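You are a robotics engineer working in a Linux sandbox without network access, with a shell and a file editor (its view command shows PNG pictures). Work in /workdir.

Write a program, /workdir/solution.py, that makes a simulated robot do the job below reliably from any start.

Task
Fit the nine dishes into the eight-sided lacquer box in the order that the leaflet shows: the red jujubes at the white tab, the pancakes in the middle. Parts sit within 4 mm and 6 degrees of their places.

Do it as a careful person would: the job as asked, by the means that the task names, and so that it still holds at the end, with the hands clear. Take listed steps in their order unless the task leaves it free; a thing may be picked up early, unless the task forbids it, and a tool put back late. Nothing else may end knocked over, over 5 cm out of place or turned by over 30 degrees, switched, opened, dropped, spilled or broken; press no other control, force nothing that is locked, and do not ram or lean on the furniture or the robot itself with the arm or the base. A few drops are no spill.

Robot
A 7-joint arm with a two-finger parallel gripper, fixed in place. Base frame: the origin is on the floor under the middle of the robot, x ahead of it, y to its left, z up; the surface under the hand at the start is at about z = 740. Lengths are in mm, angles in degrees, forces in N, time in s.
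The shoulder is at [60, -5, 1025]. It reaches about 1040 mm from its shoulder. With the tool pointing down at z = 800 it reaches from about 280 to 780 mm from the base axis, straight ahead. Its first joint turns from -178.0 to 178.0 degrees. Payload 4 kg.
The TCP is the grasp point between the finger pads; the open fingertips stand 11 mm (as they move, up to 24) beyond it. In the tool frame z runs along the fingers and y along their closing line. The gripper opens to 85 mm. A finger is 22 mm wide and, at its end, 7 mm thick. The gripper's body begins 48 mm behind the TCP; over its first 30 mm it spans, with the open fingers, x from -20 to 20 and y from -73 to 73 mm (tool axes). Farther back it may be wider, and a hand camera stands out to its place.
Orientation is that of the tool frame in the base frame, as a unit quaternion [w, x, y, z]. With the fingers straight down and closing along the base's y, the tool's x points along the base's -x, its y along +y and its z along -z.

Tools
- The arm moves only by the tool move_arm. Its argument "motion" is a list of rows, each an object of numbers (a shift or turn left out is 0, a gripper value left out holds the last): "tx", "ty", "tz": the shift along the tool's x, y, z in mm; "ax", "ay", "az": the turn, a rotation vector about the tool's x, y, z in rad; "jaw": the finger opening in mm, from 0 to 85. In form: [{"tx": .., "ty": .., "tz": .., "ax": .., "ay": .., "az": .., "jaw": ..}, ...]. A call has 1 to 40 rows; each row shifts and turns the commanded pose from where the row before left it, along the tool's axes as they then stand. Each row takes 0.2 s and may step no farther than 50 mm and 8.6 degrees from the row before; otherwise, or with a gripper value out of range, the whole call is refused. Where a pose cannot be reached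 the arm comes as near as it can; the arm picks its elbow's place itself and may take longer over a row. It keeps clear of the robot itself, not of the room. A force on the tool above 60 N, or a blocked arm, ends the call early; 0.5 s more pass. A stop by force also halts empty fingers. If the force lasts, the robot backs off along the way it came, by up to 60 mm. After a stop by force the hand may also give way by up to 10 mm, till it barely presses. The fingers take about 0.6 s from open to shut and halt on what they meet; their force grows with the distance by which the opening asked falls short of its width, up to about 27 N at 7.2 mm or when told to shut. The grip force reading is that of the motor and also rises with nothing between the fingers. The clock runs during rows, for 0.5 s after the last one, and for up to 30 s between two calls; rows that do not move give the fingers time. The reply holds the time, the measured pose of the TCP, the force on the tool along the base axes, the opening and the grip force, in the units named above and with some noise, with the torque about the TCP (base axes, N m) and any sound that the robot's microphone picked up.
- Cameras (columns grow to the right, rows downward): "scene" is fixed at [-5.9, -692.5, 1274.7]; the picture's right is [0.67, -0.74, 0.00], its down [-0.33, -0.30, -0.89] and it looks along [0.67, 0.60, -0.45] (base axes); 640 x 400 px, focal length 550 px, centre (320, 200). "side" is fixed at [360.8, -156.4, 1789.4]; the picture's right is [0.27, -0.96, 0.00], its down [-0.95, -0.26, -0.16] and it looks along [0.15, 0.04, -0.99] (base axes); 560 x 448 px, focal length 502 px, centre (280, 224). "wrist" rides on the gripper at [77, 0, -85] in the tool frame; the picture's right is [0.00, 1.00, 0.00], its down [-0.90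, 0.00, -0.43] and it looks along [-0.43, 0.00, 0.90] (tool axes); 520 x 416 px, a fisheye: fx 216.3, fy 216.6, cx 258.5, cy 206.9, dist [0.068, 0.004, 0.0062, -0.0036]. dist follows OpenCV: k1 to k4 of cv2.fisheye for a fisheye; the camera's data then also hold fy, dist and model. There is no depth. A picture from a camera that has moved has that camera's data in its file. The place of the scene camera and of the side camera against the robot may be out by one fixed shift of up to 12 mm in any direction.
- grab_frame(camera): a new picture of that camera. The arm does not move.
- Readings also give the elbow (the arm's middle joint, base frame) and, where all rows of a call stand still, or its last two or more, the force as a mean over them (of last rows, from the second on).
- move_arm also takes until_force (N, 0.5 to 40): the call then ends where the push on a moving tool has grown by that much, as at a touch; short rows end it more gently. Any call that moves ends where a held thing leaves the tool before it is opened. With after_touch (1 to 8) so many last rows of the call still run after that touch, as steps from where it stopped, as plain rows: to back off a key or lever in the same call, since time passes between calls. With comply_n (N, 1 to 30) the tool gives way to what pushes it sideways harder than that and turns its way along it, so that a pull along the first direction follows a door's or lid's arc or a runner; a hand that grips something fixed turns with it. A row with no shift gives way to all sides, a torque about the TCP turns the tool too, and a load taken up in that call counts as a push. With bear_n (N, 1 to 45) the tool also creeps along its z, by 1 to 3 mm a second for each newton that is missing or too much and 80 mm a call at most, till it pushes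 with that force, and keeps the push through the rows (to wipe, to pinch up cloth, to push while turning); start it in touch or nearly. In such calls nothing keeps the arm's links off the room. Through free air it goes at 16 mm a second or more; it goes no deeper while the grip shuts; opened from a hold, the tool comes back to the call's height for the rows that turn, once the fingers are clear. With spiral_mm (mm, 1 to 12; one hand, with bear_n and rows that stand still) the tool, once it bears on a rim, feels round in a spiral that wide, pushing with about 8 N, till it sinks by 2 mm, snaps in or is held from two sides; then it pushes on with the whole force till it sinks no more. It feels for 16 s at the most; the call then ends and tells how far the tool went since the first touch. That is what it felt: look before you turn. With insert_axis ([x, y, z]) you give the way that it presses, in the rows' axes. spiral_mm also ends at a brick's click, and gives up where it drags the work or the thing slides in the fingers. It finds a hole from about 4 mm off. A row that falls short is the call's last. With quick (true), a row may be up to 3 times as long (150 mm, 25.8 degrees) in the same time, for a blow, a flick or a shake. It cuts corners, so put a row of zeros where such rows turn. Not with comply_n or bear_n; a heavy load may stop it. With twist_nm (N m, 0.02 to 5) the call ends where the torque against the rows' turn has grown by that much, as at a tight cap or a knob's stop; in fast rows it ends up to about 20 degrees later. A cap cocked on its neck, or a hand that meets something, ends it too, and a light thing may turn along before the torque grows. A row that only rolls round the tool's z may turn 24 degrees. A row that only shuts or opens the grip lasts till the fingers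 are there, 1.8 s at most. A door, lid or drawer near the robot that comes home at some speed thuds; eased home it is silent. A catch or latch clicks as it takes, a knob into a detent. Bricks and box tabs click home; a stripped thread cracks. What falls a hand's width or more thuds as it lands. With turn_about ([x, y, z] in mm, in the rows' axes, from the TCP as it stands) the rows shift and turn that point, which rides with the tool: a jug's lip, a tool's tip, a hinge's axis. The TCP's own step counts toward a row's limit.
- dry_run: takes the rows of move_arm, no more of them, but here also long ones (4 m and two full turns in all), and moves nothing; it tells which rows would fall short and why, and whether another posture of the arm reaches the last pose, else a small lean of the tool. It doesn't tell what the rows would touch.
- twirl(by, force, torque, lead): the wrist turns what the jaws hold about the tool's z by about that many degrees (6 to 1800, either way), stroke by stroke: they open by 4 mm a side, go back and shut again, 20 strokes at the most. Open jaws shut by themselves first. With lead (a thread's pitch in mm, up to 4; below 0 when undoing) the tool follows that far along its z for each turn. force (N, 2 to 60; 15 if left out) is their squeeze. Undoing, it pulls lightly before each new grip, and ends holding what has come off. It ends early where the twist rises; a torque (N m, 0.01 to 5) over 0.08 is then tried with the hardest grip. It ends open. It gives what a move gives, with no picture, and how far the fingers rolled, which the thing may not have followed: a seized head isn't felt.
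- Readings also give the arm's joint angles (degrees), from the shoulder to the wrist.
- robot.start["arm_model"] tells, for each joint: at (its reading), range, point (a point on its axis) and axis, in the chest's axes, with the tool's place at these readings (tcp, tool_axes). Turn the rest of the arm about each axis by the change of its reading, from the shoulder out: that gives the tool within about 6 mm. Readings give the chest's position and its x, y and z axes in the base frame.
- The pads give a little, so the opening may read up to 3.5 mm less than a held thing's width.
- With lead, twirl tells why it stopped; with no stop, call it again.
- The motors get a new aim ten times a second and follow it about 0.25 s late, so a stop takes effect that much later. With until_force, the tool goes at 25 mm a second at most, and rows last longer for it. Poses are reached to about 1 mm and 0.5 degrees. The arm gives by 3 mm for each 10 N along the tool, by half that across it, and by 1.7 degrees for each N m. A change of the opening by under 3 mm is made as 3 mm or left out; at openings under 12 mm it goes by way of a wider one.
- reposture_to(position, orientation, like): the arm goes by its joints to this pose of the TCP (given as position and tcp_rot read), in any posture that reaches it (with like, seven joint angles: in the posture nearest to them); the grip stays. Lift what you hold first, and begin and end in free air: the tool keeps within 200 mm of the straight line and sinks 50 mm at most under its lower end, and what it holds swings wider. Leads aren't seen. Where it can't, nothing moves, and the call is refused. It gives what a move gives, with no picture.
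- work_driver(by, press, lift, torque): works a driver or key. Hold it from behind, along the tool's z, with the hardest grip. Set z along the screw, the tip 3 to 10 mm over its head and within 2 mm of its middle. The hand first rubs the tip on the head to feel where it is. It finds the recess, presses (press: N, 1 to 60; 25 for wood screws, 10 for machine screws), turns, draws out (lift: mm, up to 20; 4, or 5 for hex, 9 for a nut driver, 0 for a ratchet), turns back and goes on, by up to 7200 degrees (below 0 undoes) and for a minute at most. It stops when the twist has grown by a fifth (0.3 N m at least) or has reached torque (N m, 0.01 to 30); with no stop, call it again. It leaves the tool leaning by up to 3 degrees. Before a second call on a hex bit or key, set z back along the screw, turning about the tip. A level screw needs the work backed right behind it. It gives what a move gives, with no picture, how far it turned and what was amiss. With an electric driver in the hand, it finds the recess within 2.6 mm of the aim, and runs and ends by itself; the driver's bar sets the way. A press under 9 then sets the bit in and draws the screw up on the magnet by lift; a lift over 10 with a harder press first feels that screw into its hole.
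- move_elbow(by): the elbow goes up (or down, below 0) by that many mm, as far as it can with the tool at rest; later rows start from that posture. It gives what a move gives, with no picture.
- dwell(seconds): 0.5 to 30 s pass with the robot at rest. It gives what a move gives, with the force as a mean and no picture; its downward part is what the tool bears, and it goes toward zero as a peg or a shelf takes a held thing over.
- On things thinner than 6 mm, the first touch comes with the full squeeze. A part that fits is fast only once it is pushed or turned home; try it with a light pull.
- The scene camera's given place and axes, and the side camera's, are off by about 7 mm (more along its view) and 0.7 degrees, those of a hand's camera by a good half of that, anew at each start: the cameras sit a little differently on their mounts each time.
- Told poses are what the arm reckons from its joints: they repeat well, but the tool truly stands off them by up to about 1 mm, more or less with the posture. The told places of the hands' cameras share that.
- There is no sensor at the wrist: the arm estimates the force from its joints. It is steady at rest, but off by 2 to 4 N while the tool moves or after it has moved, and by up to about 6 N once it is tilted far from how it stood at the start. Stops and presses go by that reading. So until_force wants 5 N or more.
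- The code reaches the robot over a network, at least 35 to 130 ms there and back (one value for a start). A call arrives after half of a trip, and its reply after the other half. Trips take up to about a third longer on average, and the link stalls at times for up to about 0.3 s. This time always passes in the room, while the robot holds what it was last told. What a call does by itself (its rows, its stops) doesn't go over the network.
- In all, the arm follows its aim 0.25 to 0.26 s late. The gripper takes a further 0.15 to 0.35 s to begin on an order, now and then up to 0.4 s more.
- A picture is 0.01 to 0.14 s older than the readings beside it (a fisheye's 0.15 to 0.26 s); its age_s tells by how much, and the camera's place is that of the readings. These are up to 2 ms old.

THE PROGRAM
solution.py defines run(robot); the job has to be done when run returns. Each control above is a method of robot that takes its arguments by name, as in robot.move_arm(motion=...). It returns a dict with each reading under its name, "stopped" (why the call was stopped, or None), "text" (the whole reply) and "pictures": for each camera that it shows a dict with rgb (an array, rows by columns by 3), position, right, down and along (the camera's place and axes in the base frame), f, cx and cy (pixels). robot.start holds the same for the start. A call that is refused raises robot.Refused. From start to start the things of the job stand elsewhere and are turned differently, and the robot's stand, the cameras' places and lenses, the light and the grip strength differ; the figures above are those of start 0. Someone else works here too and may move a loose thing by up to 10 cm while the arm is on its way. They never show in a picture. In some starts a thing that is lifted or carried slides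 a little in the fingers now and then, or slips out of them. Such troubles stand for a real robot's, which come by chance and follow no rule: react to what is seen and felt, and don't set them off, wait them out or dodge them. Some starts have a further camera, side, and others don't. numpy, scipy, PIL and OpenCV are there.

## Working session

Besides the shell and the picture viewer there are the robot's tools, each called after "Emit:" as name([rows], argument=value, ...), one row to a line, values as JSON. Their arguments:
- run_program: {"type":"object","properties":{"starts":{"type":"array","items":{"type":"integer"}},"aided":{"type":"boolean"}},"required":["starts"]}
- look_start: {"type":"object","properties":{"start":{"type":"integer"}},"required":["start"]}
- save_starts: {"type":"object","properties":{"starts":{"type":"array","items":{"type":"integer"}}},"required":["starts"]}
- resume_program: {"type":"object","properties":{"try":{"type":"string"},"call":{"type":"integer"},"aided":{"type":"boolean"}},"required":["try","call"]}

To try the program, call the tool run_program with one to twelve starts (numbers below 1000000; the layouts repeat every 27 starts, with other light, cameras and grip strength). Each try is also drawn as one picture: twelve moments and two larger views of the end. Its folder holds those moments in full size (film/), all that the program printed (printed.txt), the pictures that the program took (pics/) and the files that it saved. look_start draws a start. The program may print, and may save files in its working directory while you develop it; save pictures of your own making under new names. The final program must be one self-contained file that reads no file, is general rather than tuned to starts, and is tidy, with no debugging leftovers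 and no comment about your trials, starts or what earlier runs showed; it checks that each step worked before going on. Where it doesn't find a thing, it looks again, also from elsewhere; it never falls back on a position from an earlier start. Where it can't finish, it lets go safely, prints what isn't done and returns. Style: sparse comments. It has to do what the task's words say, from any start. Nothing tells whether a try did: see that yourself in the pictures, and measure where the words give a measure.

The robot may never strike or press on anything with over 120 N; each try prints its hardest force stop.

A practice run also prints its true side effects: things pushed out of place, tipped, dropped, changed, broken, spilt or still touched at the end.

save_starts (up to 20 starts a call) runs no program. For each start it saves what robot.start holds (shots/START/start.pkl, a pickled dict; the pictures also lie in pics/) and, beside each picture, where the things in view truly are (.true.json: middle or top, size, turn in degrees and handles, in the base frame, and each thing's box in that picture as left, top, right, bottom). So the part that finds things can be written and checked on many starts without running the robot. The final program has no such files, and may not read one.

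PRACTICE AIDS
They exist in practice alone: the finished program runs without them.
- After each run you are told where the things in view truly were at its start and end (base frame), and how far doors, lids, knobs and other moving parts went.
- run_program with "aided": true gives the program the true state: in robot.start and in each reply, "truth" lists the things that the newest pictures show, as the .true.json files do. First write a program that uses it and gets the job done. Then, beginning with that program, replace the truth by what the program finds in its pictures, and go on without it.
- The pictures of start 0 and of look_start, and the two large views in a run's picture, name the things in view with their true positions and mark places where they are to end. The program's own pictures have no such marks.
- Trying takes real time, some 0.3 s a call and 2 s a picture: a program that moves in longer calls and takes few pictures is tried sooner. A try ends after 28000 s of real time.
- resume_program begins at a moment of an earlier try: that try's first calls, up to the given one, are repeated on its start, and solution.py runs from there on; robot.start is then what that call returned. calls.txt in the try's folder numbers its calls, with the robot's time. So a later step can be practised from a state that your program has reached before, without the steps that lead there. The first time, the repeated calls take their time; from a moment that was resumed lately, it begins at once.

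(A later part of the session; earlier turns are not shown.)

```bash
cd /workdir; cat part2.py
```

```text
def azimuth(pos):
    return np.degrees(np.arctan2(pos[1] - SHOULDER[1], pos[0] - SHOULDER[0]))


def pointing(yaw, lean=(0, 0)):
    """The tool pointing down at this yaw, then leant by a level rotation vector (degrees)."""
    return Rotation.from_rotvec([*lean, 0], degrees=True).as_matrix() @ spin(yaw) @ np.diag([1.0, -1, -1])


def attitude(pos, rot, wrist=0.0):
    """The yaw and lean of the tool, the yaw unwrapped to suit the last joint's angle."""
    lean = unit(np.cross(-UP, rot[:, 2])) * np.degrees(np.arccos(np.clip(-rot[2, 2], -1, 1)))
    flat = Rotation.from_rotvec(-lean, degrees=True).as_matrix() @ rot
    middle = azimuth(pos) + wrist
    return np.r_[middle + wrap(np.degrees(np.arctan2(flat[1, 0], flat[0, 0])) - middle), lean[:2]]


def twist(pos, rot):
    return abs(attitude(pos, rot)[0] - azimuth(pos))


def strain(pos, rot):
    """By how much the wrist would lie outside the arm's easy reach."""
    distance = np.linalg.norm(pos - WRIST * rot[..., 2] - SHOULDER, axis=-1)
    return np.maximum(0, np.maximum(distance - 726, 340 - distance))


def finger_room(pos, rot, opening, bodies):
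    """The least distance of the fingers from the bodies, and the nearest of these."""
    half, tip = opening / 2, finger_reach(opening)
    profile = ((0, 0), (4, 0), (8, 0), (0, 10), (10, 10), (12, 22), (15, 38), (30, 44))
    points = np.array([(x, side * (half + out), tip - back)
                       for x in (-11, -5, 0, 5, 11) for side in (-1, 1) for out, back in profile]) @ rot.T + pos
    rooms = []
    for body in bodies:
        local = body.local(points)
        beside = body.shape.outside(local)
        if body.shape is BOX:
            beside = np.maximum(beside, -beside - BOX.wall + 1)
        rooms.append(np.maximum(beside, 3 * (local[:, 2] - body.shape.height)).min())
    return min(rooms), bodies[np.argmin(rooms)]


def grips(dish):
    """Ways to hold a dish, in its own frame: the tool's axes, the pads' middle, and the width.

    A dish is held by two parallel sides, one that has toppled by its base and rim.
    """
    shape = dish.shape
    if dish.tilt < 50:
        flips = range(0, 360, 180 if shape is WEDGE else 45)
        return [(pointing(flip), (shape.height - (8 if shape is WEDGE else 5)) * UP, 2 * shape.offsets[0]) for flip in flips]
    up = unit(dish.rot[2] * (1, 1, 0))
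    middle = up * ((shape.outline @ up[:2]).max() - 18) + shape.height / 2 * UP
    return [(np.c_[np.cross(up, side * UP), side * UP, -up], middle, shape.height) for side in (-1, 1)]


Grasp = namedtuple("Grasp", "pos rot width opening grip")


class Setback(Exception):
    """A step did not work."""


class Arm:
    def __init__(self, robot):
        self.robot, self.mount = robot, Mount()
        self.note(robot.start)

    def note(self, reply):
        w, x, y, z = reply["tcp_rot"]
        self.pos, self.rot = np.array(reply["position"], float), Rotation.from_quat([x, y, z, w]).as_matrix()
        self.opening, self.wrist = reply["width"], reply["joint angles"][6]

    def attitude(self):
        return attitude(self.pos, self.rot, self.wrist)

    def follow(self, path, speed, jaw=None, feel=False):
        """Runs through rows of position, yaw and lean; False if it was stopped on the way."""
        path = np.array([np.r_[self.pos, self.attitude()], *path])
        steps = np.diff(path, axis=0)
        ticks = np.maximum(np.linalg.norm(steps[:, :3], axis=1) / (0.2 * speed),
                           np.linalg.norm(steps[:, 3:], axis=1) / 7.5)
        ticks = np.r_[0, np.cumsum(ticks + 1e-6)]
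        rows, pos, rot = [], self.pos, self.rot
        for tick in np.linspace(0, ticks[-1], int(np.ceil(ticks[-1])) + 1)[1:]:
            aim = np.array([np.interp(tick, ticks, column) for column in path.T])
            turned = pointing(aim[3], aim[4:])
            step = np.r_[(aim[:3] - pos) @ rot, Rotation.from_matrix(rot.T @ turned).as_rotvec()]
            rows.append(dict(zip(("tx", "ty", "tz", "ax", "ay", "az"), step.tolist())))
            pos, rot = aim[:3], turned
        if jaw is not None:
            rows[0]["jaw"] = float(jaw)
        rows += [{"tx": 0.0}] * (0 if feel else 2)
        for first in range(0, len(rows), 40):
            reply = self.robot.move_arm(motion=rows[first:first + 40], **({"until_force": 7} if feel else {}))
            self.note(reply)
            if reply["stopped"]:
                return False
        return True

    def go(self, pos, rot, speed=200, jaw=None, feel=False):
        return self.follow([np.r_[pos, attitude(pos, rot)]], speed, jaw, feel)

    def slide(self, shift, speed=100, feel=False):
        return self.follow([np.r_[self.pos + shift, self.attitude()]], speed, feel=feel)

    def travel(self, pos, rot, jaw=None):
        """Takes the empty hand to a pose, above everything on the table."""
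        if self.pos[2] < TABLE + 90:
            self.slide(UP * (TABLE + 100 - self.pos[2]))
        if not self.go(pos, rot, jaw=jaw):
            raise Setback("the arm was stopped on its way")

    def jaws(self, opening):
        self.note(self.robot.move_arm(motion=[{"jaw": float(opening)}, {"tx": 0.0}, {"tx": 0.0}]))

    def look(self):
        picture = self.robot.grab_frame(camera="wrist")["pictures"]["wrist"]
        return View(picture, self.pos, self.rot, self.opening, self.mount)

    def look_at(self, target, distance, yaw=0.0, sideways=0.0, forward=0.0):
        """A picture of the target, with the tool leant forward as far as reach asks."""
        heading = azimuth(target)
        for lean in np.arange(forward, 46, 3):
            rot = pointing(heading + yaw, (spin(heading) @ [sideways, -lean, 0])[:2])
            pos = target - rot @ [55, 0, distance]
            if not strain(pos, rot):
                break
        self.travel(pos, rot, jaw=85)
        return self.look()


class Job:
    def __init__(self, robot):
        self.arm = Arm(robot)
        self.first = View(robot.start["pictures"]["wrist"], self.arm.pos, self.arm.rot, self.arm.opening,
                          self.arm.mount)
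        self.box = None
        self.dishes = {}
        self.seated = set()
        self.colours = {name: np.array(colour) for name, colour in FOODS.items()}
        self.overview = []
        self.grip = self.width = None
        self.fallen = set()
        self.urgent = []
        self.failed = []

    def bodies(self, but=None):
        return [self.box] + [dish for name, dish in self.dishes.items() if name != but]

    def place(self, name):
        if name == "pancake":
            return Body(DRUM, self.box.world(BOX_FLOOR * UP), self.box.rot)
        turn = spin(45 * list(FOODS).index(name))
        return Body(WEDGE, self.box.world(turn @ [0, -RING, BOX_FLOOR]), self.box.rot @ turn)

    def around_box(self, ahead, left, z=TABLE + 30):
        """A point given from the box's middle, as the robot faces it."""
        return spin(azimuth(self.box.pos)) @ [ahead, left, 0] + [*self.box.pos[:2], z]

    # Finding things

    def find_box(self):
        """Finds the box and its tab, and the camera's true seat by views from all round."""
        box = spot_box(self.first)
        for heading in (0, -40, -80, -40, 0, 40, 80, 40, 0):
            if box:
                side, middle = np.sign(self.arm.wrist) or 1, np.r_[box.pos[:2], TABLE + BOX.height]
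                views = [self.arm.look_at(middle, distance, side * yaw, sideways, forward)
                         for distance, yaw, sideways, forward in ((150, 140, 0, 0), (80, 90, 0, 0), (120, 45, 20, 0),
                                                                  (110, 0, 0, 22), (80, -45, 0, 0), (120, -90, -20, 0))]
                box = align(views, self.arm.mount)
                if box and calibrate(views, [box], self.arm.mount) > 0.75 and face_tab(views, box):
                    self.box = box
                    return views
                self.arm.mount = Mount()
            box = spot_box(self.arm.look_at(spin(heading) @ [560, 0, TABLE], 260))
        raise Setback("the box is not to be seen")

    def identify(self, views):
        """Notes where the loose dishes in the views are; returns their names."""
        names = self.waiting()
        known = [self.box] + [self.dishes[name] for name in self.seated]
        found = [(share, dish, food_colour(facing(views, dish), dish, known)) for share, dish in find_dishes(views, known)]
        found = [item for item in found if item[2] is not None]
        costs = np.zeros((len(names), len(found) + len(names)))
        for i, name in enumerate(names):
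            for j, (share, dish, colour) in enumerate(found):
                stayed = name in self.dishes and gap(dish, self.dishes[name]) < 10
                misfit = (dish.shape is DRUM) != (name == "pancake")
                costs[i, j] = unlike(colour, self.colours[name]) + 10 * (0.5 - share) - 2 * stayed + 100 * misfit
        matches = {names[i]: found[j] for i, j in zip(*linear_sum_assignment(costs)) if costs[i, j] < 0}
        for name, (_, dish, colour) in matches.items():
            if name not in self.dishes:
                self.colours[name] = colour
            self.dishes[name] = dish
        return set(matches)

    def survey(self, wanted, ahead=-20):
        views = [self.arm.look_at(self.around_box(ahead, left), 190) for left in (-310, -150, 150, 310)]
        return views, wanted <= self.identify(views)

    def prepare(self):
        views = self.find_box()
        bare = np.array([self.around_box(-150, left, TABLE) for left in range(-60, 61, 10)])
        self.wood = np.median(np.concatenate([view.colours(bare)[view.sees(bare)] for view in views]), 0)
        for name in FOODS:
            self.colours[name] += 0.8 * (self.wood - WOOD) * (0, 1, 1)
        for ahead in (-20, -120, 60):
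            more, _ = self.survey(set(FOODS), ahead)
            self.overview += more
            if len(self.dishes) == len(FOODS):
                break
        self.overview += views
        calibrate(self.overview, self.bodies(), self.arm.mount, (3, 2, 1.5, 1.5))

    def search(self, name):
        """Looks for a dish round its last place, then over the whole table."""
        if name in self.dishes:
            last = np.r_[self.dishes[name].pos[:2], TABLE + 40]
            views = [self.arm.look_at(last + spin(azimuth(last) + side) @ [65, 0, 0], 120) for side in (-60, -135, 135, 60)]
            clues = views, self.dishes[name], self.colours[name], self.bodies(but=name)
            if name not in self.fallen and name in self.identify(views):
                return
            score, dish = find_fallen(*clues)
            if score < 0.6:
                score, dish = max((score, dish), find_toppled(*clues), key=lambda result: result[0])
            if score > 0.42:
                self.dishes[name] = dish
                return
        if not any(self.survey({name}, ahead)[1] for ahead in (-20, -140, 60)):
            raise Setback("it is not to be seen")

    def track_box(self, view, others):
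        """Follows small shifts of the box, taken together with the dishes in it."""
        box = self.box.copy()
        group = [box] + [self.dishes[name].copy() for name in self.seated]
        share = fit([view], group, others, (2, 2, 0.3, 0.05, 0.05, 1), (4, 3, 2, 1.5))
        if share > 0.45:
            self.set_box(box)
        return share > 0.45

    def set_box(self, box):
        self.box = Body(BOX, [*box.pos[:2], TABLE], spin(box.yaw))
        self.dishes.update({name: self.place(name) for name in self.seated})

    def lies_right(self, name, views):
        """Whether the dish fits the views in its place, and hardly better anywhere near it."""
        place, others = self.place(name), self.bodies(but=name)
        dish = place.copy()
        share = fit(views, [dish], others, (1.5, 1.5, 0.5, 0.1, 0.1, 2), (2, 1.5, 1.5))
        best, rival = seek(views, place, others, 6, 7.5, (3, 3, 0.5, 0.1, 0.1, 6))
        if best > share + 0.15:
            share, dish = best, rival
        colour = food_colour(views, place, others)
        return (share > 0.33 and gap(dish, place) < 3.5 and abs(wrap(dish.yaw - place.yaw)) < 5.5
                and colour is not None and np.linalg.norm((colour - self.colours[name])[1:]) < 0.6)

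    def inspect(self):
        """Finds the box anew and checks every dish in it."""
        for ahead in (0, -90):
            views = [self.arm.look_at(self.around_box(ahead, left), 130) for left in (-70, 70)]
            if all(self.track_box(view, []) for view in views):
                break
            box = spot_box(self.arm.look_at(self.around_box(ahead, 0), 220))
            if box:
                views = [self.arm.look_at(box.top, 130, yaw) for yaw in (-70, 70)]
                if fit(views, [box], [], (8, 8, 0.3, 0.05, 0.05, 4)) > 0.4 and face_tab(views, box):
                    self.set_box(box)
                    break
        else:
            raise Setback("the box is not to be seen")
        self.seated = {name for name in self.seated if self.lies_right(name, views)}

    # Handling

    def held(self):
        return Body(self.grip.shape, self.arm.pos + self.arm.rot @ self.grip.pos, self.arm.rot @ self.grip.rot)

    def hand_for(self, pos, rot):
        """The tool's pose that brings the held dish to this pose."""
        tool = rot @ self.grip.rot.T
        return pos - tool @ self.grip.pos, tool

    def plan_grasp(self, name):
        """The easiest grasp of a dish that has not failed yet."""
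        dish, place, others = self.dishes[name], self.place(name), self.bodies(but=name)
        options = []
        for axes, middle, width in grips(dish):
            reach = finger_reach(width) - 7
            for pitch, roll in product(range(-40, 41, 5), range(-14, 15, 2)):
                seat = axes @ Rotation.from_euler("y", pitch, degrees=True).as_matrix()
                rot = dish.rot @ axes @ Rotation.from_euler("XY", (roll, pitch), degrees=True).as_matrix()
                pos = dish.world(middle) - reach * rot[:, 2]
                if strain(pos, rot) or strain(pos + 35 * UP, rot) or (pos + rot @ CAMERA)[2] < TABLE + 95:
                    continue
                twists = [twist(pos, rot)] + [twist(place.pos, place.rot @ seat)] * (dish.shape is WEDGE)
                awkward = max(max(twists) - 150, 0) / 10 + sum(twists) / 1000
                failed = sum(np.linalg.norm(pos - p) < 20 and abs(rot - r).max() < 0.15 for p, r in self.failed)
                grip = Body(dish.shape, reach * UP - seat.T @ middle, seat.T)
                options.append(((pitch / 10) ** 2 + (roll / 3) ** 2 + awkward + 2 * failed, pos, rot, width, grip))
        if not options:
            raise Setback("it lies out of reach")
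        plans = []
        for cost, pos, rot, width, grip in sorted(options, key=lambda option: option[0])[:100]:
            for slack in (18, 13, 9, 6):
                room = min(finger_room(pos, rot, width + slack, others)[0], slack / 2)
                plans.append((cost + 10 * max(4 - room, 0) - room / 10, Grasp(pos, rot, width, width + slack, grip)))
        return min(plans, key=lambda plan: plan[0])[1]

    def sight(self, name):
        """Measures a dish by two close views, ending above it; False if it isn't where it was."""
        grasp, others = self.plan_grasp(name), self.bodies(but=name)
        above = grasp.pos - 65 * grasp.rot[:, 2]
        aside = [above + side * 70 * unit(grasp.rot[:, 1] * (1, 1, 0)) + 25 * UP for side in (-1, 1)]
        views = []
        for point in (min(aside, key=lambda point: np.linalg.norm(point - SHOULDER)), above):
            self.arm.travel(point, grasp.rot, jaw=grasp.opening)
            views.append(self.arm.look())
        share, dish = seek(views, self.dishes[name], others, 8, 15, (4, 4, 4, 3, 3, 6))
        if share < 0.5 or min(fit([view], [dish.copy()], others, [0.3] * 6, (2, 1.5)) for view in views) < 0.4:
            return False
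        upright = dish.turned(spin(dish.yaw))
        if dish.tilt < 10 and fit(views, [upright], others, (2, 2, 2, 0.05, 0.05, 2), (3, 2, 1.5)) > share - 0.08:
            dish = upright
            if gap(dish, self.box) < 70 and dish.pos[2] < TABLE + BOX_FLOOR + 6:
                dish.pos[2] = TABLE + BOX_FLOOR
        fit(views[1:], [dish], others, (1, 1, 0.1, 0.05, 0.05, 1), (2, 1.5))
        self.dishes[name] = dish
        return True

    def pick(self, name):
        if name not in self.dishes or name in self.fallen or not self.sight(name):
            self.search(name)
            if not self.sight(name):
                raise Setback("it could not be measured")
        pos, rot, width, opening, grip = self.plan_grasp(name)
        room, nearest = finger_room(pos, rot, opening, self.bodies(but=name))
        if room < 0.5 and nearest is not self.box:
            self.urgent += [name] + [other for other, dish in self.dishes.items() if dish is nearest]
            raise Setback("another dish is in the fingers' way")
        self.failed.append((pos, rot))
        back = 28 * rot[:, 2]
        self.arm.go(pos - back, rot, 100, jaw=opening)
        if np.linalg.norm(self.arm.pos - pos + back) > 4 or not self.arm.go(pos, rot, 25, feel=True):
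            self.arm.slide(-back)
            raise Setback("the fingers did not get round it")
        if np.linalg.norm(self.arm.pos - pos) > 0.7:
            self.arm.go(pos, rot, 25)
        self.arm.jaws(0)
        if abs(self.arm.opening - width) > 3.5:
            self.let_go(opening)
            raise Setback("the grip missed")
        self.grip, self.width = grip, self.arm.opening
        self.fallen.discard(name)
        self.arm.slide((TRAY_RIM - TRAY + HEADROOM) * UP, 60)
        if not self.see_hold(name, self.arm.look()):
            self.arm.go(pos, rot, 20, feel=True)
            self.let_go(opening)
            self.fallen.add(name)
            raise Setback("it sat badly in the fingers")
        self.failed.pop()

    def check_hold(self, name):
        self.dishes[name] = self.held()
        if self.arm.opening < self.width - 4:
            self.grip = None
            self.fallen.add(name)
            self.urgent.append(name)
            raise Setback("it slipped out")

    def see_hold(self, name, view):
        """Measures how the dish sits in the fingers."""
        self.check_hold(name)
        dish, rot = self.held(), self.arm.rot
        shifts = np.array([x * rot[:, 0] - z * UP for x in range(-4, 5) for z in range(-4, 15)])
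        dish.pos += shifts[agreement([view], dish, [], shifts).argmax()]
        if fit([view], [dish], [], (1.5, 0.3, 3, 0.2, 1, 0.2), (3, 2, 1.5, 1.5), rot) < 0.4:
            return False
        self.grip = Body(dish.shape, (dish.pos - self.arm.pos) @ rot, rot.T @ dish.rot)
        return True

    def let_go(self, opening):
        self.arm.jaws(opening)
        self.grip = None
        self.arm.slide(-50 * self.arm.rot[:, 2])

    def carry(self, name, pos, rot):
        """Takes the held dish to a pose, low, and round rather than over the other things."""
        start, shape = self.held().pos, self.grip.shape
        t = np.linspace(0, 1, 41)[:, None]
        attitudes = self.arm.attitude() * (1 - t) + attitude(*self.hand_for(pos, rot)) * t
        tools = np.array([pointing(row[0], row[1:]) for row in attitudes])
        pulls = [0 * UP] + [spin(angle)[:, 0] * size for angle in range(0, 360, 45) for size in (120, 260)]
        curves = np.array([start * (1 - t) ** 3 + 3 * (start + a) * t * (1 - t) ** 2
                           + 3 * (pos + b) * t ** 2 * (1 - t) + pos * t ** 3 for a in pulls for b in pulls]) * (1, 1, 0)
        foot = shape.points[shape.kinds < LIP][::4]
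        feet = curves[:, :, None] + np.einsum("tij,pj->tpi", tools @ self.grip.rot, foot)
        heights = np.full(curves.shape[:2], TRAY_RIM + HEADROOM)
        for body in self.bodies(but=name):
            beside = body.shape.outside((feet - body.top * (1, 1, 0)) @ spin(body.yaw)).min(-1)
            heights = np.maximum(heights, np.select([beside < -2, beside < 12], body.highest + np.r_[HEADROOM, 12]))
        lengths = np.linalg.norm(np.diff(curves, axis=1, prepend=curves[:, :1]), axis=2)
        hands = curves + heights[..., None] * UP - tools @ self.grip.pos
        depth = curves @ spin(azimuth(self.box.pos))[:, 0]
        astray = np.maximum(depth - depth[0, [0, -1]].max() - 5, 0) + strain(hands, tools)
        best = ((lengths * (1 + (heights - heights.min()) / 4)).sum(1) + 30 * astray.sum(1)).argmin()
        need = heights[best] + start[2] - self.held().lowest
        need[[0, -1]] = np.maximum(need[[0, -1]], (start[2], pos[2]))
        along = np.cumsum(lengths[best])
        height = (need - 0.7 * np.maximum(abs(along[:, None] - along) - 12, 0)).max(1)
        path = np.c_[curves[best] + height[:, None] * UP - tools @ self.grip.pos, attitudes]
        arrived = height[0] < start[2] + 4 or self.arm.follow(path[:1], 80)
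        arrived = arrived and self.arm.follow(path, 130)
        self.check_hold(name)
        if not arrived:
            raise Setback("the arm was stopped on its way")

    def steer(self, name, pos, rot, speed):
        """Moves the held dish gently; False if it touched something."""
        free = self.arm.go(*self.hand_for(pos, rot), speed, feel=True)
        self.check_hold(name)
        return free

    def resting(self, spot):
        """The held dish standing on the spot; a toppled one leant so far over that it will sink upright."""
        dish = self.held()
        if abs(self.grip.rot[1, 2]) < 0.7:
            return Body(dish.shape, spot, spin(dish.yaw))
        lean = spin(azimuth(spot))[:2, 0] * 52 * np.sign(self.grip.rot[1, 2]) * -1
        dish = Body(dish.shape, spot, pointing(azimuth(spot), lean) @ self.grip.rot)
        dish.pos[2] += spot[2] - dish.lowest
        return dish

    def free_spot(self, name):
        """The held dish's pose on a flat, bare spot nearby, where it can be taken from straight above."""
        start, others = self.held().pos, self.bodies(but=name)
        disc = np.mgrid[-56:57:4, -56:57:4, 0:1].reshape(3, -1).T
        disc = disc[np.linalg.norm(disc, axis=1) < 58]
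        spots = [self.around_box(ahead, left, TRAY) for ahead in range(-240, 21, 20) for left in range(-360, 361, 20)]
        for spot in sorted(spots, key=lambda spot: np.linalg.norm((spot - start)[:2])):
            rest = self.resting(spot)
            if strain(*self.hand_for(rest.pos + HEADROOM * UP, rest.rot)) or strain(spot + 110 * UP, pointing(0)):
                continue
            if any(np.linalg.norm((spot - body.pos)[:2]) < body.shape.radius + 75 for body in others):
                continue
            views = [view for view in self.overview if unit(view.eye - spot)[2] > 0.75 and view.sees(spot + disc).all()]
            if views and np.median([self.roughness(view, spot + disc) for view in views]) < 1:
                return rest
        raise Setback("there is no free spot to set it down")

    def roughness(self, view, points):
        """Below 1 where the points show plain table or tray."""
        edges = np.hypot(*(view.sample(slope, view.project(points))[:, 1] for slope in view.slopes))
        return max(np.percentile(edges, 99) / 0.45, abs(np.median(view.colours(points)[:, 0]) - self.wood[0]) / 0.7)

    def set_aside(self, name):
        rest = self.free_spot(name)
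        self.carry(name, rest.pos + HEADROOM * UP, rest.rot)
        self.steer(name, rest.pos - 12 * UP, rest.rot, 15)
        self.dishes[name] = Body(rest.shape, [*rest.pos[:2], TABLE + 2], spin(rest.yaw))
        if rest.tilt > 10:
            self.fallen.add(name)
        self.let_go(self.arm.opening + 18)

    def goal(self, name):
        """The held dish's place, the pancakes turned the shortest way."""
        place = self.place(name)
        if place.shape is DRUM:
            turn = azimuth(place.pos) - azimuth(self.arm.pos) + self.held().yaw
            place.rot = spin(turn + wrap(place.yaw - turn, 45))
        return place

    def can_seat(self, name):
        goal = self.goal(name)
        pos, rot = self.hand_for(goal.pos, goal.rot)
        inside = [self.box] + [self.dishes[other] for other in self.seated]
        return rot[2, 2] < -0.99 and finger_room(pos, rot, self.arm.opening + 2, inside)[0] > 0

    def seat(self, name):
        """Lowers the held dish into its place: a wedge first outward of it, where its sides have play."""
        goal = self.goal(name)
        self.carry(name, goal.pos + HOVER * UP, goal.rot)
        for nudge in ((0, 0), (0, 1), (1.5, 0), (-1.5, 0), (0, -1.5)):
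            view = self.arm.look()
            self.see_hold(name, view)
            if not self.track_box(view, [self.held()]):
                raise Setback("the box is not where it was")
            goal = self.goal(name)
            stages = ((-4, HOVER), (-4, 21), (1.2, 21), (1.2, 5)) if goal.shape is WEDGE else ((0, HOVER), (0, 26), (0, 5))
            if all(self.steer(name, goal.world([nudge[0], inward + nudge[1], z]), goal.rot, 20) for inward, z in stages):
                if self.steer(name, goal.pos + 3 * UP, goal.rot, 10):
                    self.steer(name, goal.pos - 7 * UP, goal.rot, 10)
            if abs(self.held().pos[2] - goal.pos[2]) > 3:
                self.see_hold(name, self.arm.look())
            if abs(self.held().pos[2] - goal.pos[2]) <= 3:
                self.let_go(self.arm.opening + 8)
                return
            self.arm.slide((goal.pos[2] + HOVER - self.held().pos[2]) * UP, 50)
        raise Setback("it does not go down into its place")

    def waiting(self):
        return [name for name in FOODS if name not in self.seated]

    def handle(self, name):
        """Takes a dish and seats it if its turn has come and the grasp allows; else sets it aside."""
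        self.seated.discard(name)
        self.pick(name)
        if name != self.waiting()[0] or not self.can_seat(name):
            self.set_aside(name)
            return
        self.seat(name)
        self.seated.add(name)
        self.dishes[name] = self.place(name)
        self.arm.slide(35 * UP)
        view = self.arm.look()
        if not (self.track_box(view, []) and self.lies_right(name, [view]) and self.waiting()):
            self.inspect()

    def work(self):
        self.prepare()
        tries, name = dict.fromkeys(FOODS, 0), None
        while self.waiting():
            if not self.grip:
                name = self.urgent.pop() if self.urgent else self.waiting()[0]
            tries[name] += 1
            if tries[name] > 14:
                raise Setback(f"the {name} dish would not go in")
            try:
                if self.grip:
                    self.set_aside(name)
                    self.inspect()
                else:
                    self.handle(name)
            except Setback as setback:
                print(f"{name}: {setback}")

    def withdraw(self):
        if self.grip:
            self.arm.slide((TABLE - 5 - self.held().pos[2]) * UP, 15, feel=True)
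            self.let_go(self.arm.opening + 8)
        self.arm.slide(max(TABLE + 180 - self.arm.pos[2], 0) * UP)


def run(robot):
    job = Job(robot)
    try:
        job.work()
    except (Setback, robot.Refused) as reason:
        print(f"Stopped: {reason}")
    job.withdraw()
    missing = job.waiting()
    print("Not in the box: " + ", ".join(missing) if missing else "All nine dishes are in the box.")
```

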